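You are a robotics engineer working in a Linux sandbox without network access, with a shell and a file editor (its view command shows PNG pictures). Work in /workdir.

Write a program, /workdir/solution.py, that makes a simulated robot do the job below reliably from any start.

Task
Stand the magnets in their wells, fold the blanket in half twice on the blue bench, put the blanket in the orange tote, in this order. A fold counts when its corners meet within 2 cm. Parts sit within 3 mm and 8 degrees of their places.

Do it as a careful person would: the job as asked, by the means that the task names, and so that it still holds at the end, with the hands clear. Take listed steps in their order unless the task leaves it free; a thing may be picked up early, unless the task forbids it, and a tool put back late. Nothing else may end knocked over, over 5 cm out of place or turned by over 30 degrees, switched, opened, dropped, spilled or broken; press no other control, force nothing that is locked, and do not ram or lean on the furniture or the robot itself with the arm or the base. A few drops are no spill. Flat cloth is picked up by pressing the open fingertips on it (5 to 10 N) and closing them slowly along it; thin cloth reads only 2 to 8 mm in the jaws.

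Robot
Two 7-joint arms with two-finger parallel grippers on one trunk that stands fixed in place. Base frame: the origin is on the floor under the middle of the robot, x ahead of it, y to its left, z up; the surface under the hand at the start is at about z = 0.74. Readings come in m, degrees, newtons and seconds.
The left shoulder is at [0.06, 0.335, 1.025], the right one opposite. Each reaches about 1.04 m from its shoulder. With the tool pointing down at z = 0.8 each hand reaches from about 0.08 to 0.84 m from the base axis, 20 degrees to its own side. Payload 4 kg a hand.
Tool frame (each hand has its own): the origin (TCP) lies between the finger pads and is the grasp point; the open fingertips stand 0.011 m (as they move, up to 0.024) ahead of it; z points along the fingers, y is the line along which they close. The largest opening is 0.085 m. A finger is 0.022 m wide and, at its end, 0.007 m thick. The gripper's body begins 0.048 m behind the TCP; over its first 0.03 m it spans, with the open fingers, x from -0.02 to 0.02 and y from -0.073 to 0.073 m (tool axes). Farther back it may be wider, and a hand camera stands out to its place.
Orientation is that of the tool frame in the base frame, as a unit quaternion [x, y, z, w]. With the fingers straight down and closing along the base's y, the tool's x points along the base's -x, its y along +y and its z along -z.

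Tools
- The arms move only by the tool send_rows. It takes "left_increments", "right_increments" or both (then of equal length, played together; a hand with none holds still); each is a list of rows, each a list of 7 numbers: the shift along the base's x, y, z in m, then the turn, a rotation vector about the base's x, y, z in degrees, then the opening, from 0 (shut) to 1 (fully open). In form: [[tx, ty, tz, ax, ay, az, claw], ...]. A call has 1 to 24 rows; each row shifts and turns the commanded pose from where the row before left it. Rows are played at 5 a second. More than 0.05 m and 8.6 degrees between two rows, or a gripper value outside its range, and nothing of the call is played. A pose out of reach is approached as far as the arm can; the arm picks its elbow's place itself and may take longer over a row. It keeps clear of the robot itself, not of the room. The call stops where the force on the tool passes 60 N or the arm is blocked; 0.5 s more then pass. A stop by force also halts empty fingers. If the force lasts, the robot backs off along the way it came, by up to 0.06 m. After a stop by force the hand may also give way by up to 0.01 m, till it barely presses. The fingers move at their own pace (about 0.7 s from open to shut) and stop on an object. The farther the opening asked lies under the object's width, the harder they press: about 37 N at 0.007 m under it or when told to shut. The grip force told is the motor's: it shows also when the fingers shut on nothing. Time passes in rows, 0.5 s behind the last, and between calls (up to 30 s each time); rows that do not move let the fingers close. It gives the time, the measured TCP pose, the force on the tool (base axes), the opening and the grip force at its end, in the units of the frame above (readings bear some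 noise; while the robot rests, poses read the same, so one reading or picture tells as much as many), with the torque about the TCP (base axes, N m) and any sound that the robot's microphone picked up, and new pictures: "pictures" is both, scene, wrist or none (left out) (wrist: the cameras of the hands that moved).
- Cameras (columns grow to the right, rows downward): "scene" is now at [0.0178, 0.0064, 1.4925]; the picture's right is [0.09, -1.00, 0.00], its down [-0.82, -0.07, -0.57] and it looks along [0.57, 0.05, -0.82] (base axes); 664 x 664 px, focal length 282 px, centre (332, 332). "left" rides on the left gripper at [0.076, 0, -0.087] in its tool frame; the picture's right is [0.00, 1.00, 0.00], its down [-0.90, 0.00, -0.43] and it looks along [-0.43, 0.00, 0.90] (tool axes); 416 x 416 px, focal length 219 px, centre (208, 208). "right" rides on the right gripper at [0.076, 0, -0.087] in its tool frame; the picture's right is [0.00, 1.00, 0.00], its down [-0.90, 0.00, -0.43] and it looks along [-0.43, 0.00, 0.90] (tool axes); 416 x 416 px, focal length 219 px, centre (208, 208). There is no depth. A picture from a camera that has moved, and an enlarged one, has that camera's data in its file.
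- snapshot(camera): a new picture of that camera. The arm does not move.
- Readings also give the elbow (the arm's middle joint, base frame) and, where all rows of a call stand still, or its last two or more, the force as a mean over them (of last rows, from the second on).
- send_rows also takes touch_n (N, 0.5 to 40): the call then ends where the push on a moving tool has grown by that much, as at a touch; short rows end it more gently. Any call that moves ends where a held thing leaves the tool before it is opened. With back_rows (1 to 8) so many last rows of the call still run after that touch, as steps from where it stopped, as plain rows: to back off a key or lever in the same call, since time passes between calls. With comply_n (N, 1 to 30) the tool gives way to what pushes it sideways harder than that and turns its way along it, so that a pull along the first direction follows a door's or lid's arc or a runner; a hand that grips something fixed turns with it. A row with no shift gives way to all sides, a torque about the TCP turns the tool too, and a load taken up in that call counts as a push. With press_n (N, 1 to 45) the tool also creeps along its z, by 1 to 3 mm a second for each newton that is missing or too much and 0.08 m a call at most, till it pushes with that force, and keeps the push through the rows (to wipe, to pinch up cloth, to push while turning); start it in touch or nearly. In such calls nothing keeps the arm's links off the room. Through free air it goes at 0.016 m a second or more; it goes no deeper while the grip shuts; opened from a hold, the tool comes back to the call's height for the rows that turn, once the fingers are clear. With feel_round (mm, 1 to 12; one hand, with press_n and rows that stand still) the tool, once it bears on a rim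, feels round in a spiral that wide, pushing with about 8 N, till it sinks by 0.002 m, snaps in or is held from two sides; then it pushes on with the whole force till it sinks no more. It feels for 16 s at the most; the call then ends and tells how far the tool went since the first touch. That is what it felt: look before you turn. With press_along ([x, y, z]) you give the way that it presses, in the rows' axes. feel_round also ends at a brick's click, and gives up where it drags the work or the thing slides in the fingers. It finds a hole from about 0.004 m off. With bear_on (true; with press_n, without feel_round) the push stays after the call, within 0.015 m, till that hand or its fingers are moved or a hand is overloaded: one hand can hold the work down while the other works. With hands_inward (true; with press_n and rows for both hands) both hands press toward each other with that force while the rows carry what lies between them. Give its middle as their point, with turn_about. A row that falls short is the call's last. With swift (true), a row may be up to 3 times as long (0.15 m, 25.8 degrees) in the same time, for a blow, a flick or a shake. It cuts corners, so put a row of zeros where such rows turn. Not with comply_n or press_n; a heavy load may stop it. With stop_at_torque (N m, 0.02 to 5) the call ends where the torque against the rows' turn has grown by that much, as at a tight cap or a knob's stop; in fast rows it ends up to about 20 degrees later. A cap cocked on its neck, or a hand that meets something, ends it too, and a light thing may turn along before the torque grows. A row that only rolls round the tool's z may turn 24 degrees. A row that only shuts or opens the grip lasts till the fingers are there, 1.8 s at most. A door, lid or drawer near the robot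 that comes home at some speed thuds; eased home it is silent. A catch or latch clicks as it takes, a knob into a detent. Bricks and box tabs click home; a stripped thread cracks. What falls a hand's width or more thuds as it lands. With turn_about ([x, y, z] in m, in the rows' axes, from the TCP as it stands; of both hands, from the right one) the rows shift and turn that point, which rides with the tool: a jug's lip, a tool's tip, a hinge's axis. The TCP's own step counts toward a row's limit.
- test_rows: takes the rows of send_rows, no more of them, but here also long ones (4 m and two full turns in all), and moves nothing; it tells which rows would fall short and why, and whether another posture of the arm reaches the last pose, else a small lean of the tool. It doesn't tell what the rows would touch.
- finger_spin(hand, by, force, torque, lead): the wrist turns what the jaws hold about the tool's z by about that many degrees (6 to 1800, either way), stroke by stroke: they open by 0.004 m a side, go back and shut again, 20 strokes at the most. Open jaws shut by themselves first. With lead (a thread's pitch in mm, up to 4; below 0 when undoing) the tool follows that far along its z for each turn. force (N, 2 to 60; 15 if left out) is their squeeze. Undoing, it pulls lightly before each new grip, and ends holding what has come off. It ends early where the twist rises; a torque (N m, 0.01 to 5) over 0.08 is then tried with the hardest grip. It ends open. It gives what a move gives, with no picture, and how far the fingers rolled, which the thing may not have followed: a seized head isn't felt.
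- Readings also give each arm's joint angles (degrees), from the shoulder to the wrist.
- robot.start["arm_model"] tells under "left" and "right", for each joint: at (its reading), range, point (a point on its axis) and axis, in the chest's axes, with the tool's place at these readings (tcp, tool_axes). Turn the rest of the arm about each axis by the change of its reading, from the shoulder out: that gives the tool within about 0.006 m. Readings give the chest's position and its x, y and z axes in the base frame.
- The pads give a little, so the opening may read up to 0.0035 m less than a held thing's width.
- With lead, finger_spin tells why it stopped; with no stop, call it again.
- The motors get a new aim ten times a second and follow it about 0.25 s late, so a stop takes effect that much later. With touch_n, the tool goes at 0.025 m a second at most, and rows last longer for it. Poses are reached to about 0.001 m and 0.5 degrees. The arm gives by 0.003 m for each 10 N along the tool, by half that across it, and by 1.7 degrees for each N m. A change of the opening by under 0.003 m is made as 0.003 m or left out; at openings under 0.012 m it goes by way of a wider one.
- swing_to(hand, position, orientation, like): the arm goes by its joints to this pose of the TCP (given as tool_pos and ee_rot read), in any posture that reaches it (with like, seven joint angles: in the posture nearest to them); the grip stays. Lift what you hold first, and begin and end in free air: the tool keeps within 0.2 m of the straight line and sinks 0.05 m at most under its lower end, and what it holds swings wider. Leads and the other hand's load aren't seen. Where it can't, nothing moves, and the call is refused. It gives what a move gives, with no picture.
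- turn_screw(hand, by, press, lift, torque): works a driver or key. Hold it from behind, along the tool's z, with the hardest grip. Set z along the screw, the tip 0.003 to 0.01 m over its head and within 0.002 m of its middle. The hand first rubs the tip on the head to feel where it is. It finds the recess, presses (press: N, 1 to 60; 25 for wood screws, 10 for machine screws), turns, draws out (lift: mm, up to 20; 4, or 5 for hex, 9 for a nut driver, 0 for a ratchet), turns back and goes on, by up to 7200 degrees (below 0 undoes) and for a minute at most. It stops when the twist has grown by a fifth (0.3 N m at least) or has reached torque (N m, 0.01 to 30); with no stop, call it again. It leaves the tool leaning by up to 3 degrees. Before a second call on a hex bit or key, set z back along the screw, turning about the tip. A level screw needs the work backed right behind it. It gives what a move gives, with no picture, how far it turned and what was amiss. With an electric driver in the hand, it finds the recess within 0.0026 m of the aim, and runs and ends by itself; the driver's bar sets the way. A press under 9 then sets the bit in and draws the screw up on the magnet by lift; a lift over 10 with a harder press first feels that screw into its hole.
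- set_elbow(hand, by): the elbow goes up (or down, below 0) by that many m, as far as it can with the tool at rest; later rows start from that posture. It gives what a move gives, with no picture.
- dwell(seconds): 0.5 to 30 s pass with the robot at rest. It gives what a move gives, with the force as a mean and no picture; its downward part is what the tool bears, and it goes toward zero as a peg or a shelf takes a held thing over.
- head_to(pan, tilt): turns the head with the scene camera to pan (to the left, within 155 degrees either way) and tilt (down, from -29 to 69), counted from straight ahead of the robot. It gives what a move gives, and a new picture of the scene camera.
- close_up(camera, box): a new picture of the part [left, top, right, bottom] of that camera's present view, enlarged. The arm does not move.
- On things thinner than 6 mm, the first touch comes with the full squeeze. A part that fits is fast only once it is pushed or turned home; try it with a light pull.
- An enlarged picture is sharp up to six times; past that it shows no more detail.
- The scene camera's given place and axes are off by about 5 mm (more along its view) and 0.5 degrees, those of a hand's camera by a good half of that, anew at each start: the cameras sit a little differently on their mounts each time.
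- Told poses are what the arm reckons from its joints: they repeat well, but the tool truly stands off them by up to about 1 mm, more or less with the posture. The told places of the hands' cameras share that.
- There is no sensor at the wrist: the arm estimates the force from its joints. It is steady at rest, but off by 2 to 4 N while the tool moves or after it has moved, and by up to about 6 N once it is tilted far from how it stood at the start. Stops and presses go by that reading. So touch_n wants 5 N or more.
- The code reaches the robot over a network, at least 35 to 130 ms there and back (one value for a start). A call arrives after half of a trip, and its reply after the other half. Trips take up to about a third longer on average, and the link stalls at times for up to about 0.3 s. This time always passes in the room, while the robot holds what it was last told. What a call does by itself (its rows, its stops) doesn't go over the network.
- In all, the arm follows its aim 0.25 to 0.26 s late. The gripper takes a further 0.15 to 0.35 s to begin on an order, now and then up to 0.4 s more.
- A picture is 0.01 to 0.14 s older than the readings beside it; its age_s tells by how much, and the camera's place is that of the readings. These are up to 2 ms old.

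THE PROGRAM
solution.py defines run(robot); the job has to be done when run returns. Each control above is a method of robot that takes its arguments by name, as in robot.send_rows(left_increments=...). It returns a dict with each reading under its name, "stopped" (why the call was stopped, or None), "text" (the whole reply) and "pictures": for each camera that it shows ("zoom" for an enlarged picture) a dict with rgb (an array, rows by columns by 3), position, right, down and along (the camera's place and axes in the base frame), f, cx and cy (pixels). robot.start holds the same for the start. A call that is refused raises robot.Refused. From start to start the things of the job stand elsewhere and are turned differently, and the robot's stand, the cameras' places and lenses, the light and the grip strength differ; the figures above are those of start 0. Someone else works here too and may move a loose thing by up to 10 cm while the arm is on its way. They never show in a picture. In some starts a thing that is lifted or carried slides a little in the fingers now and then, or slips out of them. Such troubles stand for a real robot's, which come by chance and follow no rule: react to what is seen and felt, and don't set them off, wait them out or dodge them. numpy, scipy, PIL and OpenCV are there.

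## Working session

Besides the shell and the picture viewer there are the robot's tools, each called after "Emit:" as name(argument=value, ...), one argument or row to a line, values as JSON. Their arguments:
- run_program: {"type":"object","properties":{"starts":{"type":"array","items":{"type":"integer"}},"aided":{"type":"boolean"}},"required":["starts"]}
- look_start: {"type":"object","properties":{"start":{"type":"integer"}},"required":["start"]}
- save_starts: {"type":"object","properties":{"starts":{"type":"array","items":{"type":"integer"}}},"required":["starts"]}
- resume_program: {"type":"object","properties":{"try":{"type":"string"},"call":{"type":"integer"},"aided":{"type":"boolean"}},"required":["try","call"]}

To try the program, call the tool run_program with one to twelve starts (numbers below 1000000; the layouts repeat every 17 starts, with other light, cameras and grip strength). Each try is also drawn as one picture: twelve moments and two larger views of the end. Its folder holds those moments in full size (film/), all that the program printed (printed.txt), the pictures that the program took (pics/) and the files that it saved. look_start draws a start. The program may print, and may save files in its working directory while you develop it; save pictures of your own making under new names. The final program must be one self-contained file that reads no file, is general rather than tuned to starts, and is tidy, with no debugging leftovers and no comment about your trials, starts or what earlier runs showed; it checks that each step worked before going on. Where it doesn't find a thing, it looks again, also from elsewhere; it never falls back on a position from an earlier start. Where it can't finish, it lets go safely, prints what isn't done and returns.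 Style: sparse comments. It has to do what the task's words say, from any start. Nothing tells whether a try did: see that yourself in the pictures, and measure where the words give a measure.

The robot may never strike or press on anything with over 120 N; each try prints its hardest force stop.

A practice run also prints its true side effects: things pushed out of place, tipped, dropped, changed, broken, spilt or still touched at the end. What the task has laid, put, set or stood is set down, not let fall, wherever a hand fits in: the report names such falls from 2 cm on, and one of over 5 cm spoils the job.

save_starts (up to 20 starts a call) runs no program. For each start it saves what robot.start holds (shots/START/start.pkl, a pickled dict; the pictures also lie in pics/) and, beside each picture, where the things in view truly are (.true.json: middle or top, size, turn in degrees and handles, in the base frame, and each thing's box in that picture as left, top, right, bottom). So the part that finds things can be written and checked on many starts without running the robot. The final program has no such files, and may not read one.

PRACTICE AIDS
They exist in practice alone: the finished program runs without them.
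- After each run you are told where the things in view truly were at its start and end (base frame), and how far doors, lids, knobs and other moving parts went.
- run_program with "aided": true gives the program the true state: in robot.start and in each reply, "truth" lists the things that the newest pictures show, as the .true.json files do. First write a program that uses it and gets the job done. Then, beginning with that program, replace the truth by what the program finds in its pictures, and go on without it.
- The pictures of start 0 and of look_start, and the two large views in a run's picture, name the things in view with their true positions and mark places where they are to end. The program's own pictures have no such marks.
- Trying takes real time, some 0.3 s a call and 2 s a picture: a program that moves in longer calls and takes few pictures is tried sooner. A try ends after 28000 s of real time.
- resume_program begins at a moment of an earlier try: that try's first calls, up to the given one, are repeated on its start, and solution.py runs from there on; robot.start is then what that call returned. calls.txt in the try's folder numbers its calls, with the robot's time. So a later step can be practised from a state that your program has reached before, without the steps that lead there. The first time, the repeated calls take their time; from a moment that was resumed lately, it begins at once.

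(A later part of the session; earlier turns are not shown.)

```bash
cd /workdir; cat dev/cloth.py
```

```text
# ---------------------------------------------------------------- the blanket: shapes

SHORT, LONG = 0.355, 0.475
SIZES = ((LONG, SHORT), (SHORT, LONG))
DIAGONAL, PACKET = math.hypot(SHORT, LONG), SHORT / 2 - 0.0035
JAWS, INSET = 0.058, 0.026
TWO_PLIES, FOUR_PLIES = 0.0014, 0.003
HEM, LET_GO = 0.03, 0.047
RIDGE = 0.02  # cloth in the fingers on each side of a gathered ridge
OVERHANG, DEPTH = 0.018, 0.023  # how a scooped corner lies in the fingers


def shortfall(opening):
    """How far the open fingertips stand behind the shut ones."""
    return 0.0134 * (opening / STROKE) ** 2.7


def trail(f, sign, length, taken):
    """Stations that draw a hanging piece out flat round a frame's origin; `taken` of its length is in the fingers."""
    hang = length - taken
    path = ((-0.07, hang + 0.025), (0.07, hang - 0.055), (hang - 0.011, LET_GO + 0.02), (hang - 0.007, LET_GO))
    return [f.shifted(sign * (a - length / 2), up) for a, up in path]


def haul(edge, hang, last=0.015):
    """Stations that lower a hanging piece before the bench's edge and draw it up over that."""
    low = max(last, 0.03)
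    return [edge.shifted(a, up) for a, up in ((-0.04, hang + 0.04), (-0.04, low + 0.01), (0.02, low), (hang + 0.03, last))]


def haul_flaps(edge):
    """The same for the two free corners that hang from the diagonal."""
    return [edge.shifted(a, up) for a, up in ((0.15, 0.33), (-0.06, 0.32), (-0.06, 0.11), (0.05, 0.1), (0.29, 0.09))]


def trail_tail(f, back=0.0):
    """Points on the way of a hand that trails the hanging blanket; its lowest end comes to lie farther back by `back`."""
    return [f(-0.12, 0, 0.62), f(0.13 - back / 2, 0, 0.43 - back / 2), f(0.38 - back / 2, 0, 0.27 - back / 2)]


def midline(corners):
    """The line that best mirrors each side's two corners onto each other, and the width across."""
    left, right = corners.mean(1)
    f = line(left, right)

    def misfit(x):
        g = Frame(f(x[0]), f.az + x[1])
        return [e for a, b in corners for e in ((a + b - 2 * g.origin) @ g.ahead, (a - b) @ g.left)]

    shift, turn = optimize.least_squares(misfit, [0, 0], x_scale=[0.001, 0.2], gtol=1e-14).x
    return Frame(f(shift), f.az + turn), norm(left - right)


def crossing(f, g):
    """Where the crosswise axes of two frames meet."""
    return f(0, g.local(f.origin)[0] / -(f.left @ g.ahead))


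class Outline:
    """The blanket as one picture shows it, laid onto the bench top."""
    CELL = 0.0015

    def __init__(self, view, bench, centre, radius=0.45, z=TOP + 0.002):
        cells = grid(at(centre, z), radius, self.CELL)
        warm, green = view.sample((view.r - view.b) / (view.r + view.b), cells), view.sample(view.g / view.r, cells, 1)
        sure = ndimage.binary_opening(view.sample(view.yellow(), cells) > 0.5, iterations=2)
        cloth = (warm > 0.06) & (green > 0.73) & ndimage.binary_dilation(sure, iterations=5) & (bench.read(bench.space, cells) > -0.03)
        ring = next(iter(rings(ndimage.binary_opening(cloth, np.ones((3, 3))))), None)
        if ring is None or cv2.contourArea(ring) * self.CELL ** 2 < 0.001:
            raise Setback('the blanket is not in view')
        self.view = view
        inside = filled(ring, cloth)
        self.inside = at(cells[inside], TOP)
        shading = view.sample(ndimage.gaussian_gradient_magnitude(np.log(view.r + view.g), 0.8), cells)
        inner = ndimage.binary_erosion(inside, iterations=6)
        self.relief = (np.clip(shading / np.median(shading[inside]) - 2, 0, 4) * inner)[inside]
        self.rim = at(cells[ring[:, 1], ring[:, 0]], TOP)
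        backdrop = ndimage.binary_dilation((warm < -0.04) | (green < 0.67), np.ones((3, 3)), 4)
        self.clear = self.rim[backdrop[ring[:, 1], ring[:, 0]]]
        self.centre = self.inside.mean(0)

    def lobe(self, point, radius=0.04):
        """The share of a disc round a rim point that is cloth, and the way into the cloth."""
        near = self.inside[norm(self.inside - point) < radius]
        return len(near) * self.CELL ** 2 / (math.pi * radius ** 2), unit(near.mean(0) - point)

    def corner(self, toward):
        """The corner that stands out most that way, and the ways along its two edges if it lies flat and square."""
        index = (self.rim @ toward).argmax()
        tip = self.rim[index]
        ring = np.roll(self.rim, -index, 0)
        a, b = line(ring[30], ring[4]), line(ring[-30], ring[-4])
        if abs(a.left @ b.left) < 0.35 and self.view.shows(tip) and norm(crossing(a, b) - tip) < 0.008:
            return crossing(a, b), [a.left, b.left]
        return tip, []

    def roughness(self, a, b):
        """How uneven the cloth looks along a stretch of its rim."""
        ahead, left = line(a, b).local(self.inside)
        near = (abs(ahead) < 0.06) & (abs(left) < norm(a - b) / 2)
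        return self.relief[near].mean() if near.any() else 4.0

    def edge(self, f, offsets, reach=0.04):
        """The straight edge near a frame's crosswise axis between two offsets, and how far the rim strays from it."""
        ahead, left = f.local(self.clear)
        near = (abs(ahead) < reach) & (left > min(offsets)) & (left < max(offsets))
        if near.sum() * self.CELL < 0.03:
            raise Setback('an edge of the blanket is not where it should be')
        fit = optimize.least_squares(lambda x: x[0] + x[1] * left[near] - ahead[near], [np.median(ahead[near]), 0],
                                     x_scale=[0.001, 0.01], loss='soft_l1', f_scale=0.001, gtol=1e-14)
        return Frame(f(fit.x[0]), f.az - math.degrees(fit.x[1])), np.percentile(abs(fit.fun), 90)

    def hems(self, drawn):
        """The straight stretches of rim that may be whole edges: a blemish, the ends, and the blanket's size from there.

        A side that is tucked in is most likely the one that was drawn; the end there is given clear of the tuck.
        """
        ends = cv2.approxPolyDP(self.rim[:, :2].astype(np.float32), 0.012, True)[:, 0]
        ends = np.c_[ends, np.full(len(ends), TOP)]
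        for (a, b), (length, width) in itertools.product(zip(ends, np.roll(ends, 1, 0)), SIZES):
            if line(a, b).local(self.centre)[0] < 0:
                a, b = b, a
            f, lack = line(a, b), width - norm(a - b)
            if -0.025 < lack < 0.11 and length - 0.14 < f.local(self.rim)[0].max() < length + 0.06:
                try:
                    a, b = (self.edge(Frame(p, f.az), (0.01 * s, 0.08 * s), 0.015)[0].origin for p, s in ((a, -1), (b, 1)))
                except Setback:
                    continue
                rough = max(self.roughness(a, a - 0.08 * f.left), self.roughness(b, b + 0.08 * f.left))
                blunt = max(abs(self.lobe(p)[0] - 0.25) for p in (a, b))
                f, half = line(a, b), norm(a - b) / 2
                ahead, left = f.local(self.inside)
                inner = left[abs(ahead - HEM - 0.022) < 0.004]
                side_tuck = lack > 0.02 and np.ptp(left[ahead > length / 2]) < width - 0.02
                print('hem', width, round(lack, 3), round(rough, 2), round(blunt, 3), side_tuck, float(f.az), f.origin)
                if blunt < 0.3 and len(inner) and np.ptp(inner) > 0.2:
                    lefts = np.array([min(half, inner.max() + 0.01), max(-half, inner.min() - 0.01)])
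                    if side_tuck and rough < 0.4 and lack < 0.085 and abs(f.left @ drawn) > 0.7:
                        lefts[int(f.left @ drawn < 0)] -= math.copysign(lack - 0.005, f.left @ drawn)
                        side_tuck = False
                    yield (max(lack, 0) / 0.025 + rough / 0.3 + blunt / 0.05 + 3.5 * (width > length) + 5 * side_tuck,
                           f(0, lefts[:, None]), length, width)

    def corners(self, az):
        """Where the four edges meet, by side (left, right) and end (ahead, behind), and how ragged the edges are."""
        centre, _, turn = cv2.minAreaRect(self.rim[:, :2].astype(np.float32))
        edges = []
        for quarter in (0, 180, 90, -90):
            f = Frame(np.r_[centre, TOP], az + wrap(4 * (turn - az)) / 4 + quarter)
            ahead, left = f.local(self.rim)
            edges.append(self.edge(f.shifted(ahead.max()), 0.75 * np.array([left.min(), left.max()])))
        frames, strays = zip(*edges)
        return np.array([[crossing(side, end) for end in frames[:2]] for side in frames[2:]]), np.array(strays)


# ---------------------------------------------------------------- the blanket: where to work

def on_edge(q, by=0.011):
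    """A leaning pose, moved so that the low edges of the fingertips come toward where their middles were."""
    return moved(q, by * np.sign(q[..., 4:5]) * at(axes(q)[0], 0))


def dangling(hand, p):
    return easiest(hand, p, tilt=45, tilts=(-20, 40 + 90 * min(p[..., 2].max() - TOP, 0.55)))


class Flap:
    """The half that the second fold turns over; the frame stands at its side edge's far end and faces along that.

    The holder lifts the far end, where the plies are joined, so that the scooper gets a finger under both.
    """

    def __init__(self, f, scooper, length=LONG / 2):
        self.f, self.length = f, length
        self.scooper, self.holder, self.sense = scooper, OTHER[scooper], -SIDE[scooper]
        self.inward = self.sense * f.left

    def __call__(self, ahead, inward, up=0.0):
        return self.f(ahead, self.sense * inward, up)

    def pose(self, ahead, inward, up, tilt, bank):
        return pose(self(ahead, inward, up), self.f.az, tilt, self.sense * bank)

    def grip(self, hand, ahead, inward):
        """The pose for gathering a ridge along the side edge, and its cost."""
        q, cost = easiest(hand, self(ahead, inward), self.f.az, 0, (-25, 35))
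        return on_edge(q, 0.007), cost + (q[..., 4] / 30) ** 2

    def scoop(self, ahead, inward, up, tilt, roll, opening):
        """The scooper's pose with the tip of its lower finger at a place."""
        q = rolled(self.pose(ahead, inward, up, tilt, -50), roll * self.sense)
        _, y, z = axes(q)
        return moved(q, shortfall(opening) * z - self.sense * opening / 2 * y)

    def options(self, inwards, ups, slack, lean=40, banks=45):
        """The holder's and the scooper's choices with the side edge at some distance inward."""
        return {self.holder: choices(self.holder, self(-0.012 - slack, inwards[0], ups[0]), self.f.az, 0, (-30, 40), roll=banks),
                self.scooper: choices(self.scooper, self(OVERHANG - self.length, inwards[1], ups[1]), self.f.az, 10,
                                      (0, lean), roll=banks)}

    def carrying(self, drag):
        """The way that lifts the side edge, drags the whole piece outward, and takes the edge half across."""
        for inward, up in ((0.045 - drag / 6, 0.06), (0.08 - drag / 2, 0.1), (0.095 - drag, 0.12)):
            yield self.options((inward + 0.03, inward), (up, up), 0.01)
        for inward, ups in ((0.155, (0.1, 0.1)), (0.185, (0.1, 0.1)), (0.215, (0.095, 0.1))):
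            yield self.options((inward - drag, inward - drag), ups, 0.012)

    def landing(self):
        """The way on which the side edge comes down, a sheet's width inward, slanting so that it does not slide."""
        yield self.options((SHORT - 0.125, SHORT - 0.077 - DEPTH), (0.08, 0.085), 0.012)
        yield self.options((SHORT - 0.09, SHORT - 0.04 - DEPTH), (0.047, 0.05), 0.008, 20, 30)
        for back, up in ((0.01, 0.022), (0.008, 0.012)):
            yield self.options((SHORT - 0.068, SHORT - back - DEPTH), (0.024, up), 0.002, 10, 15)

    def shifted(self, drag):
        return Flap(Frame(self(0, -drag), self.f.az), self.scooper, self.length)


class Layout:
    """Chooses places and hand poses that both arms reach with ease."""

    def __init__(self, bench):
        self.bench = bench
        self.tails = {h: self.plan_tail(h) for h in HANDS}
        self.flaps = self.plan_flaps()
        self.picker, self.rough = self.plan_long_lay()
        self.scooper = HANDS[int((bench.tote.origin - bench.middle) @ bench.front.left < 0)]

    def frames(self, footprint, turns, count=400):
        """Frames in which the points (ahead, left, margin) lie on free bench."""
        spots = self.bench.spots
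        every = Frame(np.repeat(spots, len(turns), 0), np.tile(turns, len(spots)))
        lack = np.max([margin - self.bench.room(every(a, s)) for a, s, margin in footprint], 0)
        fitting = np.flatnonzero(lack <= max(np.sort(lack)[10], 0))
        near = norm(every.origin[fitting, :2]) < norm(every.origin[fitting, :2]).min() + 0.2
        return every[np.random.default_rng(0).permutation(fitting[near])[:count]]

    def plan_tail(self, holder):
        """Where one hand trails the lowest end over the bench for the other."""
        taker = OTHER[holder]
        turns = self.bench.front.az + SIDE[holder] * np.arange(30, 151, 15)
        f = self.frames([(-0.12, 0, 0.09), (0.1, 0, 0.11), (0.3, 0, 0.08)], turns)
        track = [dangling(holder, p) for p in trail_tail(f)]
        cost = sum(c + self.hazard({holder: q, taker: resting(taker, self.bench.middle)}) for q, c in track)
        for a in (0, 0.17):
            q, c = choices(taker, f(a), f.az, 10, (-20, 40))
            cost += (c + self.hazard({taker: q, holder: track[-1][0][:, None]})).min(-1)
        return f[cost.argmin()]

    def plan_flaps(self):
        """Where at the bench's edge the blanket is drawn up when it hangs from its diagonal."""
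        edge = self.bench.edge(0.23)
        cramped = sum(np.maximum(0.06 - self.bench.read(self.bench.clutter, edge(0.29, s * 0.27)), 0) for s in (-1, 1))
        return edge[(self.effort(self.abreast(haul_flaps(edge), DIAGONAL - 0.07)) + 60 * cramped).argmin()]

    def sheets(self, length, width):
        """Frames that face away from the robot, with room for the flat blanket."""
        turns = self.bench.front.az + np.arange(-120, 121, 7.5)
        turns = turns[abs(wrap(turns - heading(self.bench.middle) / 2)) < 70]
        return self.frames([(a * length / 2, s * width / 2, 0.02) for s in (1, 0, -1) for a in (1.1, 0.3, -0.3, -1)], turns, 250)

    def plan_long_lay(self):
        """The hand that takes a flap, and where to lay the blanket so that the short edge on its side is within reach."""
        f = self.sheets(SHORT, LONG)
        laying = self.effort(self.abreast(trail(f, -1, SHORT, 0.04), LONG - 0.06, 60))
        plans = []
        for h in HANDS:
            side = Frame(f(0, SIDE[h] * (LONG / 2 - HEM)), f.az)
            cost = laying + 2 * np.minimum(*(self.astride(side.turned(turn), SHORT)[1] for turn in (90, -90)))
            plans.append((cost.min(), h, f[cost.argmin()]))
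        print('rough', [(round(float(c), 1), h, float(f.az)) for c, h, f in plans])
        return min(plans, key=lambda plan: plan[0])[1:]

    def lays(self, length, width, taken):
        """The ways to draw the blanket out by an edge: forth or back, the stations, where it comes to lie, and a cost."""
        front, f = self.bench.edge(width / 2 + 0.02), self.sheets(length, width)
< truncated lines 279-687 >
...z[self.layout.astride(f, SHORT)[1].argmin()])
        trailed = abs(f.ahead[0] @ self.drawn) > 0.8
        doubts = corners[0] @ self.drawn if trailed else [outline.roughness(*corners[:, end]) for end in (0, 1)]
        corners = corners[:, np.argsort(doubts)]
        lengths, widths = norm(corners[:, 0] - corners[:, 1]) - LONG, norm(corners[0] - corners[1]) - SHORT
        blunt = norm(outline.rim - corners[..., None, :]).min(-1) * outline.view.unscreened(corners)
        print('size', 1000 * lengths, 1000 * widths, 1000 * strays, 1000 * blunt.ravel(), [outline.roughness(*corners[:, end]) for end in (0, 1)], corners[..., :2].ravel())
        if (lengths.max() > 0.015 or lengths.min() < (-0.065 if trailed else -0.012) or (abs(widths) > (0.012, 0.025)).any()
                or blunt[:, 0].max() > 0.009 or strays[2:].max() > 0.005):
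            return None
        corners[:, 1] = corners[:, 0] + LONG * unit(corners[:, 1] - corners[:, 0])
        return corners

    def spreads(self, outline):
        """Plans for drawing the blanket out again, best first; not by the edge that was held last, which may hide a tuck."""
        plans = [(blemish, self.layout.plan_spread(ends, *size)) for blemish, ends, *size in outline.hems(self.drawn)
                 if line(*ends).ahead @ self.drawn > -0.7]
        return [plan[1:] for _, plan in sorted(plans, key=lambda p: p[0] + p[1][0] / 15) if plan[0] < 40]

    def unfold(self, afresh):
        """Works on the blanket, by how it looks, until it lies flat; gives its corners."""
        spreads = failures = 0
        for round_ in range(20):
            try:
                outline = self.find()
                with contextlib.suppress(Setback):
                    corners = self.flat_corners(outline)
                    if corners is not None and round_ >= afresh:
                        return corners
                plans = self.spreads(outline) if spreads < 5 else []
                if len(plans) > failures // 2:
                    spreads += 1
                    self.spread(*plans[failures // 2], 0.008 * (failures % 2))
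                    print('STAGE spread', self.arms.now['time'])
                else:
                    spreads = 0
                    self.lay_roughly(self.take_any(outline, 0.008 * (failures % 3)))
                    print('STAGE rough', self.arms.now['time'])
                failures = 0
            except Setback as setback:
                print('SETBACK', setback, self.arms.now['time'])
                failures += 1
                self.put_down()
        raise Setback('could not lay the blanket flat')

    # Folding

    def inspect(self, points, z=TOP + 0.002):
        return Outline(self.arms.overlook(points), self.bench, points.mean(0), z=z)

    def measure(self, f, length, width, z=TOP + 0.002):
        """The corners of the piece, which must lie flat and be of the given size."""
        self.whereabouts = f.box(length + 0.08, width + 0.08)
        self.free_corner = f(-length / 2, -SIDE[self.layout.scooper] * width / 2)
        corners, strays = self.inspect(self.whereabouts, z).corners(f.az)
        lengths, widths = norm(corners[:, 0] - corners[:, 1]) - length, norm(corners[0] - corners[1]) - width
        print('size', 1000 * lengths, 1000 * widths, 1000 * strays, corners[..., :2].ravel())
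        if max(abs(lengths).max(), abs(widths).max()) > 0.03:
            raise Setback('the blanket does not lie as it should')
        return corners

    def refine(self, corners):
        """Corrects each side's corners by how the hand over that side sees the surer end."""
        f, width = midline(corners)
        options = {h: choices(h, q[:3] + 0.2 * UP, q[3], q[4], (-20, 40)) for h, q in self.layout.astride(f, width)[0].items()}
        reply = self.arms.reach(self.layout.pair(options)[0], 'wrist')
        for h, side in zip(HANDS, corners):
            with contextlib.suppress(Setback):
                outline = Outline(self.arms.look(h, reply), self.bench, f.origin, 0.35)
                shift = outline.edge(Frame(side[0], f.az), -SIDE[h] * np.array([0.02, 0.11]), 0.015)[0].origin - side[0]
                print('refine', h, round(1000 * shift @ f.ahead, 1))
                side += shift

    def take_along(self, stations):
        """Lifts the pinched line, so that the plies hang together, and lays them down through the stations."""
        grips = {h: self.arms.pose(h) for h in HANDS}
        if not self.lift(*HANDS):
            raise Setback('could not pinch the crease')
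        self.follow(self.layout.track(line(*(at(grips[h][:3], TOP) for h in HANDS)), grips, stations))

    def fold_once(self, corners):
        """Folds the long way, by the crease; gives the place of the folded piece."""
        with contextlib.suppress(Setback):
            self.refine(corners)
        f, width = midline(corners)
        grips = self.layout.astride(f, width)[0]
        stations, half = self.layout.plan_half(f)
        if max(apart(self.arms.tip(h), grips[h][:3]) for h in HANDS) > 0.05:
            self.arms.reach({h: moved(q, 0.07 * UP) for h, q in grips.items()})
        self.gather(grips, 0.042)
        self.take_along(stations)
        self.sweep_off(HANDS, 0.03 * half.ahead)
        return half

    def take_side(self, flap):
        """Lifts the crease's end with one hand, and slides the other along the raised side edge to the loose corners."""
        arms, holder, scooper = self.arms, flap.holder, flap.scooper
        grip = flap.grip(holder, -0.009, 0.035)[0]
        low, raised, eased, out = (flap.pose(*p, grip[4] / 2 + lean, bank) for *p, lean, bank in (
            (-0.022, 0.055, 0.06, 15, 10), (-0.05, 0.052, 0.1, 25, 20), (-0.036, 0.052, 0.075, 18, 20), (-0.028, 0.052, 0.04, 12, 15)))
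        watch = flap.pose(-flap.length - 0.02, -0.02, 0.11, 10, -25)
        arms.reach({holder: moved(grip, 0.07 * UP), scooper: watch})
        self.gather({holder: grip}, 0.062, drift=0.022 * flap.inward)
        if not self.lift(holder):
            raise Setback('could not pinch the crease')
        arms.go(holder, low, raised, step=0.02, close=True)
        corner = Outline(arms.look(scooper), self.bench, flap(-flap.length, 0), 0.1).corner(-flap.f.ahead - flap.inward)[0]
        ahead, inward = (corner - flap.f.origin) @ flap.f.ahead, (corner - flap.f.origin) @ flap.inward
        print('found', corner, ahead + flap.length, inward)
        if max(abs(ahead + flap.length), abs(inward)) > 0.04:
            raise Setback('lost sight of the loose corners')
        *beside, under = (flap.scoop(-0.105, *p, 12, 40, 0.06) for p in ((-0.06, 0.08), (-0.04, 0.036), (-0.03, 0.016), (0.03, 0.014)))
        arms.go(scooper, *beside, step=0.03, openings={scooper: 0.06}, close=True)
        if arms.go(scooper, under, step=0.012, close=True, touch_n=10)['stopped']:
            raise Setback('the finger did not get under the edge')
        along = dict(step=0.012, ease=False, close=True)
        arms.glide({holder: [eased], scooper: [flap.scoop(-0.15, 0.025, 0.016, 10, 25, 0.045)]}, openings={scooper: 0.045}, **along)
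        end = (ahead + OVERHANG - 0.006, inward + DEPTH + 0.007, 0.014, 5, 0)
        arms.glide({holder: [out], scooper: [flap.scoop(*end, 0.025)]}, openings={scooper: 0.025}, **along)
        arms.go(scooper, flap.scoop(*end, 0), step=0.005, ease=False, rest=3, openings={scooper: 0}, close=True)
        print('pinch', arms.gap(holder), arms.gap(scooper), arms.tip(scooper))
        if min(map(arms.gap, HANDS)) < TWO_PLIES:
            raise Setback('did not get both corners')

    def brush(self, hand, along, aside=np.zeros(3)):
        """Opens the fingers, and wipes what they held flat with the one behind it."""
        q = self.arms.pose(hand)
        lean = np.r_[0, 0, 0.0004, 0, 0, axes(q)[1] @ unit(along)]
        low = at(q, TOP + 0.0135 + 0.00018 * abs(q[4]))
        with contextlib.suppress(Setback):
            self.arms.go(hand, moved(q, 0.02 * unit(along)) + 3 * lean, step=0.005, ease=False, openings={hand: 0.04}, close=True)
        with contextlib.suppress(Setback):
            self.arms.go(hand, moved(low, 0.55 * along + aside / 3) + 6 * lean, moved(low, along + aside) + 10 * lean,
                         moved(low, along + aside + 0.04 * UP) + 15 * lean, step=0.015, ease=False, close=True)

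    def leave(self, flap):
        """Lets the edge go where it was."""
        arms = self.arms
        arms.grip([flap.scooper], 0.04)
        arms.go(flap.scooper, *(moved(arms.pose(flap.scooper), up * UP - 0.06 * flap.inward) for up in (0.03, 0.14)), close=True)
        if arms.holds(flap.holder):
            arms.go(flap.holder, flap.pose(-0.02, 0.045, 0.02, arms.pose(flap.holder)[4] / 2, 0), step=0.02)
            self.sweep_off([flap.holder], -0.05 * flap.inward, 0.03)
        arms.rise(flap.holder)

    def through(self, track, **options):
        track = [self.layout.pair(choice)[0] for choice in track]
        reply = self.arms.glide({h: [p[h] for p in track] for h in HANDS}, close=True, **options)
        print('follow', [self.arms.gap(h) for h in HANDS])
        self.check_hold()
        return reply

    def turn_over(self, flap):
        """Carries the side edge across and sets it on the other, as the hands' cameras show that; gives the packet's place."""
        arms, drag = self.arms, self.layout.plan_drag(flap)[0]
        self.whereabouts = Frame(flap(-LONG / 4, SHORT / 2 - drag / 2), flap.f.az).box(0.35, 0.45 + drag)
        reply = self.through(flap.carrying(drag), step=0.025, pictures='wrist')
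        far, near = (Outline(arms.look(h, reply), self.bench, flap(-0.1, SHORT - drag), 0.25).corner(flap.inward + s * flap.f.ahead)[0]
                     for h, s in ((flap.holder, 1), (flap.scooper, -1)))
        print('found', far, near, norm(far - near) - flap.length, drag)
        if abs(norm(far - near) - flap.length) > 0.02:
            raise Setback('lost sight of the lower corners')
        flap = Flap(Frame(far, heading(far - near)), flap.scooper, norm(far - near)).shifted(SHORT)
        landing = list(flap.landing())
        self.through(landing[:2], step=0.02, pictures='wrist')
        self.through(landing[2:], step=0.02)
        self.sweep_off([flap.holder], 0.09 * flap.inward, 0.012, -0.008)
        self.brush(flap.scooper, (0.034 + DEPTH) * flap.inward, (0.003 - OVERHANG) * flap.f.ahead)
        arms.rise(*HANDS, z=TOP + 0.12)
        return Frame(flap(-flap.length / 2, 0.75 * SHORT), flap.f.az)

    def edge_of(self, corners):
        far, near = corners[HANDS.index(self.layout.scooper)]
        return Flap(Frame(far, heading(far - near)), self.layout.scooper, norm(far - near))

    def fold_again(self, half):
        """Turns the half on the tote's side over onto the other; gives the packet's place."""
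        for _ in range(3):
            flap = self.edge_of(self.measure(half, LONG / 2, SHORT))
            try:
                self.take_side(flap)
            except Setback as setback:
                print('SETBACK', setback, self.arms.now['time'])
                self.leave(flap)
            else:
                return self.turn_over(flap)
        raise Setback('could not take up the side edge')

    def check_packet(self, f, z=TOP + 0.002):
        """The corners of the twice folded blanket, which must meet."""
        corners = self.measure(f, LONG / 2, PACKET, z)
        return corners

    def take_packet(self, flap):
        """Lifts the last crease by its far end, and takes its middle between the scooper's fingers."""
        arms, holder, scooper = self.arms, flap.holder, flap.scooper
        grip = flap.grip(holder, -0.014, 0.039)[0]
        raised, eased = (flap.pose(*p, grip[4] / 2 + lean, 15) for *p, lean in ((-0.028, 0.072, 0.07, 20), (-0.012, 0.06, 0.05, 15)))
        above, *under = (flap.scoop(-0.115, *p, 10, 20, 0.06) for p in ((-0.06, 0.12), (-0.03, 0.04), (-0.005, 0.014), (0.06, 0.013)))
        arms.reach({holder: moved(grip, 0.07 * UP), scooper: above})
        self.gather({holder: grip}, 0.062, 0.016, 0.02 * flap.inward)
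        if not self.lift(holder):
            raise Setback('could not pinch the folded blanket')
        arms.glide({holder: [raised], scooper: [above]}, step=0.02, openings={scooper: 0.06}, close=True)
        arms.go(scooper, *under, step=0.02, close=True, pictures='wrist')
        held = flap.pose(-flap.length / 2, 0.06, 0.028, 10, -50)
        arms.glide({holder: [eased], scooper: [held]}, step=0.006, ease=False, rest=4, openings={scooper: 0}, close=True)
        print('pinch', arms.gap(holder), arms.gap(scooper), arms.tip(scooper))
        if arms.gap(scooper) < FOUR_PLIES:
            raise Setback('could not take up the folded blanket')
        arms.grip([holder], 0.06)
        arms.go(holder, moved(eased, 0.1 * UP), arms.rest_pose(holder), close=True)

    def put_away(self, packet):
        """Draws the packet by its crease over the tote's rim."""
        arms, hand = self.arms, self.layout.scooper
        self.bench.tote = survey_tote(arms, self.bench.tote)[0]
        for _ in range(3):
            flap = self.edge_of(self.check_packet(packet))
            try:
                self.take_packet(flap)
                break
            except Setback as setback:
                print('SETBACK', setback, self.arms.now['time'])
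                self.leave(flap)
        self.check_hold(hand)
        place = self.place()
        bed = Flap(Frame(place(0, SIDE[hand] * PACKET / 2), place.az), hand)
        self.whereabouts = Frame((packet.origin + place.origin) / 2, packet.az).box(0.4, 0.55)
        arms.go(hand, flap.pose(-flap.length / 2, 0.03, 0.075, 10, -45), *(bed.pose(0, *p, 10, bank) for *p, bank in (
            (0.24, 0.075, -45), (0.14, 0.075, -45), (0.08, 0.05, -42), (0.06, 0.022, -38))), step=0.02, pictures='wrist')
        print('follow', [self.arms.gap(h) for h in HANDS])
        self.check_hold(hand)
        arms.go(hand, bed.pose(0, 0.052, 0.026, 10, -35), step=0.003, ease=False, openings={hand: 0.04})
        arms.go(hand, bed.pose(0, 0.02, 0.05, 10, -30), bed.pose(0, 0, 0.12, 10, -10), step=0.015)
        self.check_packet(place, TOP + FLOOR + 0.002)

    def fold_and_store(self):
        """Folds the blanket and lays it in the tote, starting over when a step fails."""
        for attempt in range(5):
            corners = self.unfold(attempt > 0)
            print('STAGE flat', self.arms.now['time'])
            try:
                half = self.fold_once(corners)
                print('STAGE half', self.arms.now['time'])
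                packet = self.fold_again(half)
                print('STAGE quarter', self.arms.now['time'])
                self.put_away(packet)
                print('STAGE done', self.arms.now['time'])
                return
            except Setback as setback:
                print('SETBACK', setback, self.arms.now['time'])
                self.put_down()
        raise Setback('the folds did not come out right')
```

```bash
cd /workdir; sed -n 279,690p dev/cloth.py
```

```text
        ways = [(sign, trail(f, sign, length, taken), f, 2) for sign in (1, -1)]
        ways.append((1, haul(front, length - taken, LET_GO), front.shifted(0.03 + length / 2), 0))
        for sign, stations, f, bias in ways:
            folding = np.min([self.astride(f.turned(turn), SHORT)[1] for turn in ((0,) if length > width else (90, -90))], 0)
            yield sign, stations, f, bias + 2 * folding + self.bench.crowding(f.box(length, width))

    def plan_short_lay(self, span):
        """The stations and the place for the blanket when it hangs from a short edge."""
        plans = []
        for _, stations, f, cost in self.lays(LONG, SHORT, 0.04):
            cost = cost + self.effort(self.abreast(stations, span, 60))
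            best = cost.argmin()
            plans.append((cost[best], [g[best] for g in stations], f[best]))
        print('short', [round(float(plan[0]), 1) for plan in plans])
        return min(plans, key=lambda plan: plan[0])[1:]

    def plan_spread(self, ends, length, width):
        """For drawing the blanket out by a hem: the cost, the grips, the stations, and where it comes to lie."""
        hem, span = line(*ends).shifted(HEM), norm(ends[0] - ends[1])
        plans = []
        starts = [(hem.turned(90 + 90 * sign), sign) for sign in (1, -1)]
        starts = [(start, sign, *self.astride(start, span)) for start, sign in starts]
        for sign, stations, f, cost in self.lays(length, width, HEM + RIDGE):
            for start, leading, grips, pinching in starts:
                if pinching <= max(min(s[-1] for s in starts), 10):
                    total = cost + 2 * pinching + 6 * (leading != sign) + self.effort(self.track(start, grips, stations))
                    best = total.argmin()
                    plans.append((total[best], grips, [g[best] for g in stations], f[best].box(length + 0.06, width + 0.06)))
        print('spreading', [round(float(plan[0]), 1) for plan in plans])
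        return min(plans, key=lambda plan: plan[0])

    def hazard(self, poses):
        """A cost for hands that come near each other or the things on the bench."""
        low = sum(np.maximum(0.01 - self.bench.headroom(balls(h, poses[h])[..., 1:8, :], RADII[1:8]), 0) for h in HANDS)
        gap = clearance(poses)
        return (np.maximum(0.06 - gap, 0) / 0.04) ** 2 + (np.maximum(0.015 - gap, 0) / 0.004) ** 2 + (low / 0.01) ** 2

    def pair(self, options):
        """The best of both hands' choices taken together, and its cost."""
        (a, left), (b, right) = (options[h] for h in HANDS)
        cost = left[..., :, None] + right[..., None, :] + self.hazard({'left': a[..., :, None, :], 'right': b[..., None, :, :]})
        cost = cost.reshape(left.shape[:-1] + (-1,))
        i, j = np.divmod(cost.argmin(-1), right.shape[-1])
        return {'left': pick(a, i), 'right': pick(b, j)}, cost.min(-1)

    def effort(self, track):
        """A quick estimate of a track's cost."""
        return sum(sum(c.min(-1) for _, c in options.values())
                   + np.minimum(self.hazard({h: pick(q, c.argmin(-1)) for h, (q, c) in options.items()}), 1)
                   for options in track)

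    def astride(self, f, width):
        """The best poses for pinching the two ends of a crease, and their cost."""
        turns, leans = np.repeat([-90, 90], 7), np.tile(np.arange(-20, 41, 10), 2)
        q = {h: pose(f(0, SIDE[h] * (width / 2 - INSET))[..., None, :], f.az[..., None] + turns, leans) for h in HANDS}
        return self.pair({h: (q[h], strain(h, q[h]) + ((leans - 5) / 60) ** 2) for h in HANDS})

    def abreast(self, stations, width, turn=30):
        """Both hands' choices at each station, side by side and turned toward each other."""
        for g in stations:
            up = g.origin[..., 2].max() - TOP
            yield {h: choices(h, g(0, SIDE[h] * width / 2), g.az - SIDE[h] * turn, 100 * up - 15, (-40, 55 + 90 * up), 45)
                   for h in HANDS}

    def track(self, start, grips, stations):
        """Both hands' choices on the way that lifts a pinched line and takes it through the stations."""
        width = norm(grips['left'][:3] - grips['right'][:3])
        first = stations[0]
        lift = [Frame(at(start.origin + s * (first.origin - start.origin), TOP + r * (first.origin[..., 2] - TOP + 0.02)),
                      start.az + s * wrap(first.az - start.az)) for s, r in ((0.05, 0.5), (0.2, 1), (0.6, 1))]
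        for g in lift + stations:
            up = g.origin[..., 2].max() - TOP
            options = {h: choices(h, g(0, SIDE[h] * width / 2), q[3] + g.az - start.az, q[4], (-20, 40 + 100 * up),
                                  roll=45 if up < 0.035 else 60) for h, q in grips.items()}
            yield {h: (q, cost + ((q[..., 4] - grips[h][4]) / 50) ** 2) for h, (q, cost) in options.items()}

    def plan_drag(self, flap):
        """How far to drag the piece toward the tote before the flap is turned over, and the cost."""
        drags = np.arange(0, 0.31, 0.025)
        costs = [drag + sum(c.min(-1) for options in (*list(flap.carrying(drag))[2::3], *flap.shifted(drag).landing())
                            for _, c in options.values())
                 + (np.maximum(0.06 - self.bench.room(flap(-LONG / 4, SHORT / 2 - drag)), 0) / 0.02) ** 2 for drag in drags]
        return drags[np.argmin(costs, 0)], np.min(costs, 0)

    def plan_half(self, start):
        """The stations that draw the first fold up over the bench's edge, and where the piece comes to lie."""
        edge, plans = self.bench.edge(SHORT / 2 + 0.02), []
        for margin in np.arange(0.03, 0.2, 0.03):
            stations, f = haul(edge, LONG / 2 - RIDGE + margin - 0.03), edge.shifted(margin + LONG / 4)
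            flap = Flap(Frame(f(LONG / 4, SIDE[self.scooper] * SHORT / 2), f.az), self.scooper)
            parts = (self.effort(self.track(start, self.astride(start, SHORT)[0], stations)), norm(edge.origin - start.origin), 3 * margin,
                     self.bench.crowding(f.box(LONG / 2, SHORT)), 2 * flap.grip(flap.holder, -0.009, 0.035)[1], self.plan_drag(flap)[1],
                     (np.maximum(0.15 - self.bench.tote.outside(flap(-0.17, 0)), 0) / 0.01) ** 2,
                     sum(2 * strain(self.scooper, flap.scoop(a, 0, 0.015, 10, 10, 0.04)) for a in (-0.1, -0.22)))
            cost = sum(parts)
            best = cost.argmin()
            plans.append((cost[best], [g[best] for g in stations], f[best], [round(float(np.broadcast_to(p, cost.shape)[best]), 1) for p in parts]))
        print('half', min(plans, key=lambda plan: plan[0])[3])
        return min(plans, key=lambda plan: plan[0])[1:3]


# ---------------------------------------------------------------- the blanket: handling

class Blanket:
    def __init__(self, arms, bench, bed):
        self.arms, self.bench, self.layout = arms, bench, Layout(bench)
        self.bed = bed
        self.drawn, self.free_corner = np.zeros(3), None
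        self.expect(bench.heap)

    def place(self):
        """The middle of the tote's large compartment."""
        return self.bench.tote.shifted(self.bed, FLOOR)

    def expect(self, centre, size=0.4):
        """Notes where to look for the blanket next."""
        self.whereabouts = Frame(at(centre, TOP), self.bench.front.az).box(size, size)

    def check_hold(self, *hands):
        if not all(self.arms.holds(h) for h in hands or HANDS):
            raise Setback('the blanket slipped out')

    def stroke(self, hands, first, last, drift, force):
        """Presses the fingertips on the cloth and changes their opening; the hands go by drift meanwhile."""
        arms, count = self.arms, round(abs(first - last) / 0.006)
        widths = np.linspace(first, last, count + 1)
        shifts = drift / count - 0.6 * np.diff(shortfall(widths))[:, None] * UP
        press = dict(press_n=force, press_along=[0, 0, -1])
        for _ in range(3):
            arms.play({h: [[0] * 6 + [first / STROKE]] * 4 for h in hands}, **press)
            if all(arms.now[h + '_ft_force'][2] > force - 3 for h in hands):
                break
        arms.play({h: np.c_[shifts, np.zeros((count, 3)), widths[1:] / STROKE] for h in hands}, **press)
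        arms.claw.update(dict.fromkeys(hands, last / STROKE))
        print('pinch', [(arms.gap(h), arms.now[h + '_ft_force'][2]) for h in hands])

    def gather(self, poses, wide, narrow=0.012, drift=np.zeros(3)):
        """Sets the open fingertips on the cloth and draws them together along it."""
        self.arms.claw.update(dict.fromkeys(poses, wide / STROKE))
        self.arms.glide({h: [moved(q, (up + 0.00018 * abs(q[4])) * UP) for up in (0.04, 0.006 - shortfall(wide))]
                         for h, q in poses.items()})
        self.stroke(poses, wide, narrow, drift, 8)

    def lift(self, *hands):
        """Shuts the fingers and, if they pinch enough, lifts that off the bench; tells whether it came along."""
        arms = self.arms
        arms.claw.update(dict.fromkeys(hands, 0))
        self.drawn = np.zeros(3)
        for rows in ([[0, 0, 0.002, 0, 0, 0, 0]] + [[0] * 7] * 4, [[0, 0, 0.012, 0, 0, 0, 0]] * 2):
            arms.play({h: rows for h in hands})
            print('lifted', [(self.arms.gap(h), self.arms.now[h + '_grasp_force']) for h in hands])
            if any(arms.gap(h) < TWO_PLIES + 0.0007 * (arms.now[h + '_grasp_force'] < 10) for h in hands):
                return False
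        return True

    def pinch(self, hand, q, opening):
        self.gather({hand: q}, opening)
        return self.lift(hand)

    def beside(self, hand, q, cost):
        """The best of a hand's choices, with the other hand where it is."""
        cost = cost + self.layout.hazard({hand: q, OTHER[hand]: self.arms.pose(OTHER[hand])})
        return q.reshape(-1, 6)[cost.argmin()]

    def carry(self, station, width, turn=30):
        """Lifts both hands a little and brings them side by side."""
        goals = self.layout.pair(next(self.layout.abreast([station], width, turn)))[0]
        self.arms.glide({h: [in_reach(h, moved(self.arms.pose(h), 0.08 * UP)), goals[h]] for h in HANDS})
        self.check_hold()

    def follow(self, track):
        """Lets the hanging piece come to rest, and lays it down through the last three stations, skipping any out of reach."""
        arms, track = self.arms, [self.layout.pair(options)[0] for options in track]
        for part, step, rest in ((track[:-3], 0.04, 3), (track[-3:], 0.028, 0)):
            while part:
                with contextlib.suppress(Setback):
                    arms.glide({h: [p[h] for p in part] for h in HANDS}, step=step, rest=rest)
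                print('follow', [self.arms.gap(h) for h in HANDS])
                self.check_hold()
                part = part[1 + np.argmin([sum(norm(arms.tip(h) - p[h][:3]) for h in HANDS) for p in part]):]
        if any(arms.tip(h)[2] > track[-1][h][2] + 0.03 for h in HANDS):
            raise Setback('could not lay the blanket down')

    def sweep_off(self, hands, ahead, opening=0.026, rise=0.0):
        """Opens the fingers and brushes the gathered cloth down ahead of them."""
        arms = self.arms
        arms.grip(hands, opening)
        steps = ((0.006 + rise) * UP + ahead / 3, (0.008 + rise) * UP + ahead, 0.08 * UP + ahead)
        with contextlib.suppress(Setback):
            arms.glide({h: [in_reach(h, moved(arms.pose(h), d)) for d in steps] for h in hands}, step=0.02, close=True,
                       openings=dict.fromkeys(hands, max(opening, 0.026)))

    def span(self):
        return norm(self.arms.tip('left') - self.arms.tip('right'))

    def stretch(self, most):
        """Draws the hands apart until the cloth is taut; gives the span."""
        arms = self.arms
        along = unit(arms.tip('left') - arms.tip('right'))
        for _ in range(3):
            more = max(most - self.span(), 0.004) / 2 * along
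            reply = arms.glide({h: [moved(arms.pose(h), SIDE[h] * more)] for h in HANDS}, step=0.01, ease=False, touch_n=7)
            if not reply['stopped'] or np.subtract(reply['right_ft_force'], reply['left_ft_force']) @ along > 4:
                break
        print('stretch', self.span())
        self.check_hold()
        return self.span()

    def let_go(self):
        self.arms.grip(HANDS, 0.078)
        self.arms.rise(*HANDS, z=TOP + 0.1)

    def put_down(self):
        """Sets whatever is held aloft down on the free bench, and opens the hands."""
        arms, f = self.arms, self.layout.flaps.shifted(0.25)
        holders = [h for h in HANDS if arms.holds(h)]
        if any(arms.tip(h)[2] > TOP + 0.1 for h in holders):
            self.expect(f.origin, 0.5)
            with contextlib.suppress(Setback):
                if len(holders) == 2:
                    for up in (0.4, 0.06):
                        self.carry(f.shifted(0, up), min(self.span(), 0.3))
                else:
                    hand, = holders
                    arms.withdraw(OTHER[hand])
                    arms.go(hand, *(dangling(hand, at(p, TOP + up))[0]
                                    for p, up in ((arms.tip(hand), 0.55), (f.origin, 0.55), (f.origin, 0.06))))
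        self.let_go()

    # From the heap to the flat sheet

    def take_any(self, outline, extra):
        """Pinches the heap at its most pointed end, or a folded piece at its free corners."""
        rim = outline.rim[::8]
        lobes = [outline.lobe(p) for p in rim]
        spots = rim + (0.03 + 1.5 * extra) * np.array([inward for _, inward in lobes])
        hand = nearer(outline.centre)
        q, cost = easiest(hand, spots, swing=30)
        cost += 3 * np.array([share for share, _ in lobes]) - 2 * norm(rim - outline.centre)
        cost += (self.bench.read(self.bench.space, q) < 0.04) + 3 * (abs(self.bench.tote.outside(q)) < 0.05)
        if self.free_corner is not None:
            cost += 10 * apart(rim, self.free_corner)
            self.free_corner = None
        self.arms.reach({hand: in_reach(hand, moved(q[cost.argmin()], 0.12 * UP))})
        if not self.pinch(hand, q[cost.argmin()], JAWS + extra):
            raise Setback('could not pick up the blanket')
        return hand

    def peek(self, hand, f, length, width):
        """The outline in a part of the bench, as the free hand sees it."""
        self.arms.claw[hand] = 1.0
        self.arms.rise(hand, z=TOP + 0.1)
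        view = self.arms.view_from(hand, self.beside(hand, *sightings(hand, f.box(length, width))))
        return Outline(view, self.bench, f.origin, 0.3)

    def end_grip(self, hand, point, az, swing):
        """A pose with the low edges of the fingertips astride a point, facing along a line either way."""
        return on_edge(self.beside(hand, *choices(hand, np.tile(point, (2, 1)), az + np.array([0, 180]), 10, (-20, 40), swing)))

    def take_tail(self, holder):
        """Lets the blanket hang, trails its lowest end over the bench, and pinches that with the other hand."""
        arms, taker, f = self.arms, OTHER[holder], self.layout.tails[holder]
        back, extra, trailed = 0, 0, False
        for _ in range(4):
            if not trailed:
                arms.withdraw(taker)
                top, *rest = (dangling(holder, p)[0] for p in trail_tail(f, back))
                arms.go(holder, in_reach(holder, dangling(holder, at(arms.tip(holder), top[2]))[0]), top, rest=3)
                self.expect(f(0.1), 0.5)
                self.check_hold(holder)
                arms.go(holder, *rest, step=0.035)
            self.check_hold(holder)
            try:
                outline = self.peek(taker, f.shifted(0.08), 0.36, 0.22)
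            except Setback:
                back, trailed = min(back + 0.15, 0.24), False
                continue
            tip, edges = outline.corner(-f.ahead)
            inward = unit(sum(edges)) if edges else outline.lobe(tip)[1]
            q = min((self.end_grip(taker, tip + (0.031 + extra) * inward, heading(inward), swing) for swing in (30, 75)),
                    key=lambda q: strain(taker, q) > 2)
            print('tail', f.local(tip), heading(inward) - f.az, bool(edges), strain(taker, q), q[3:])
            trailed = strain(taker, q) < 2
            if not trailed:
                back = np.clip(back + f.local(tip)[0] - 0.08, 0, 0.24)
            elif self.pinch(taker, q, 0.044 + extra):
                return
            else:
                extra += 0.008
        raise Setback('could not pinch the trailing end')

    def holds_diagonal(self):
        self.carry(self.layout.flaps.shifted(0.22, 0.22), min(self.span(), 0.42))
        return self.stretch(DIAGONAL) > DIAGONAL - 0.105

    def take_flap(self):
        """Lays the two free corners on the bench and changes one hand over to one; tells whether that worked."""
        arms, f, picker = self.arms, self.layout.flaps, self.layout.picker
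        self.follow(self.layout.abreast(haul_flaps(f), self.span() - 0.02))
        self.expect(f(0.2), 0.5)
        arms.grip([picker], STROKE)
        kept = at(arms.tip(OTHER[picker]), TOP)
        for extra in (0, 0.004, 0.008):
            outline = self.peek(picker, Frame(f(0.12, SIDE[picker] * 0.04), f.az), 0.26, 0.36)
            corners = [outline.corner(way(f.az + 180 - SIDE[picker] * turn)) for turn in (30, 15, 45, 0, -25)]
            print('flap', [(np.round(f.local(tip), 3), bool(edges), round(apart(tip, kept), 3)) for tip, edges in corners])
            corners = [(tip, edges) for tip, edges in corners if edges and f.local(tip)[0] < 0.2]
            if not corners:
                break
            tip, edges = max(corners, key=lambda corner: apart(corner[0], kept))
            across, along = sorted(edges, key=lambda edge: edge @ (kept - tip))
            q = self.end_grip(picker, tip + (HEM + extra) * across + (INSET + extra) * along, heading(along), 15)
            if strain(picker, q) < 3 and self.pinch(picker, q, 0.044 + extra):
                return True
        return False

    def shed_flap(self):
        """Lifts the new corner steeply over the old one, so that the other flap slides off the edge between them."""
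        high = self.layout.picker
        low = OTHER[high]
        foot, length = self.arms.tip(low), self.span() + 0.02
        out = unit(at(self.arms.tip(high) - foot, 0))
        goals, cost = self.layout.pair({low: choices(low, foot, heading(out), 35, (0, 50), 90),
                                        high: choices(high, foot + length * (0.35 * out + 0.94 * UP), None, 40, (0, 70), 45)})
        print('shed', cost, goals)
        with contextlib.suppress(Setback):
            self.arms.glide({low: [self.arms.pose(low), goals[low]], high: [moved(self.arms.pose(high), 0.06 * UP), goals[high]]}, rest=2)
        print('follow', [self.arms.gap(h) for h in HANDS])

    def holds_edge(self):
        self.shed_flap()
        self.carry(self.layout.rough.shifted(0, 0.4), min(self.span(), SHORT - 0.11), 60)
        return SHORT - 0.115 < self.stretch(LONG - 0.025) < LONG - 0.032

    def lay_down(self, stations, whereabouts):
        """Lets go of the edge that was drawn through some stations."""
        self.drawn = unit(at(stations[-1].origin - stations[0].origin, 0))
        self.whereabouts = whereabouts
        self.let_go()

    def lay_by_edge(self):
        span, f = self.span() - 0.012, self.layout.rough
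        if span > SHORT - 0.03:
            middle = Frame(f(0, SIDE[self.layout.picker] * (LONG - 0.1 - span) / 2), f.az)
            stations, size = trail(middle, -1, SHORT, 0.04), (SHORT, LONG)
        else:
            (stations, f), size = self.layout.plan_short_lay(span), (LONG, SHORT)
        self.follow(self.layout.abreast(stations, span, 60))
        self.lay_down(stations, f.box(*np.add(size, 0.06)))

    def lay_roughly(self, holder):
        """Goes hand over hand by the lowest end to two opposite corners, then to an edge, and lays the blanket down."""
        for _ in range(10):
            try:
                self.take_tail(holder)
                holder = OTHER[holder]
                if self.holds_diagonal():
                    holder = self.layout.picker
                    if self.take_flap() and self.holds_edge():
                        return self.lay_by_edge()
            except Setback as setback:
                print('SETBACK', setback, self.arms.now['time'])
                if not any(map(self.arms.holds, HANDS)):
                    raise
            holder = holder if self.arms.holds(holder) else OTHER[holder]
        raise Setback('could not get hold of an edge')

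    def spread(self, grips, stations, whereabouts, extra):
        """Takes the blanket by an edge and draws it out flat; if one hand loses it aloft, goes on from the other."""
        arms = self.arms
        arms.reach({h: moved(q, 0.07 * UP) for h, q in grips.items()})
        inward = unit(at(self.whereabouts.mean(0) - (grips['left'] + grips['right'])[:3] / 2, 0))
        self.gather({h: moved(q, extra * inward) for h, q in grips.items()}, 0.044 + extra)
        try:
            self.take_along(stations)
        except Setback:
            holders = [h for h in HANDS if arms.holds(h) and arms.tip(h)[2] > TOP + 0.1]
            if len(holders) != 1:
                raise
            self.lay_roughly(*holders)
        else:
            self.lay_down(stations, whereabouts)

    def find(self):
        """The outline of the whole blanket."""
        for size in (0.5, 0.6, 0.6):
            try:
                outline = self.inspect(self.whereabouts)
            except Setback:
                self.expect(survey_bench(self.arms, self.bench.tote).heap, size)
                continue
            centre, sides, turn = cv2.minAreaRect(outline.rim[:, :2].astype(np.float32))
            hidden = (~outline.view.unscreened(outline.rim)).mean()
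            print('found', hidden, sides)
            self.whereabouts = Frame(np.r_[centre, TOP], turn).box(*(np.array(sides) + 0.06 + 0.3 * hidden))
            if hidden < 0.1 + 2 * (size - 0.5):
                return outline
        raise Setback('got no clear view of the blanket')

    def flat_corners(self, outline):
        """The corners, those of the surer end first, if the blanket lies flat; else None.

        The end that trailed last is sure. The other may then be tucked in, for it drops open when it hangs.
        """
        _, sides, turn = cv2.minAreaRect(outline.rim[:, :2].astype(np.float32))
        f = Frame(np.tile(outline.centre, (2, 1)), turn + 90 * (sides[0] < sides[1]) + np.array([0, 180]))
        if abs(np.sort(sides) - (SHORT, LONG)).max() > 0.065:
            return None
        corners, strays = outline.corners(f.az[self.layout.astride(f, SHORT)[1].argmin()])
        trailed = abs(f.ahead[0] @ self.drawn) > 0.8
        doubts = corners[0] @ self.drawn if trailed else [outline.roughness(*corners[:, end]) for end in (0, 1)]
        corners = corners[:, np.argsort(doubts)]
```

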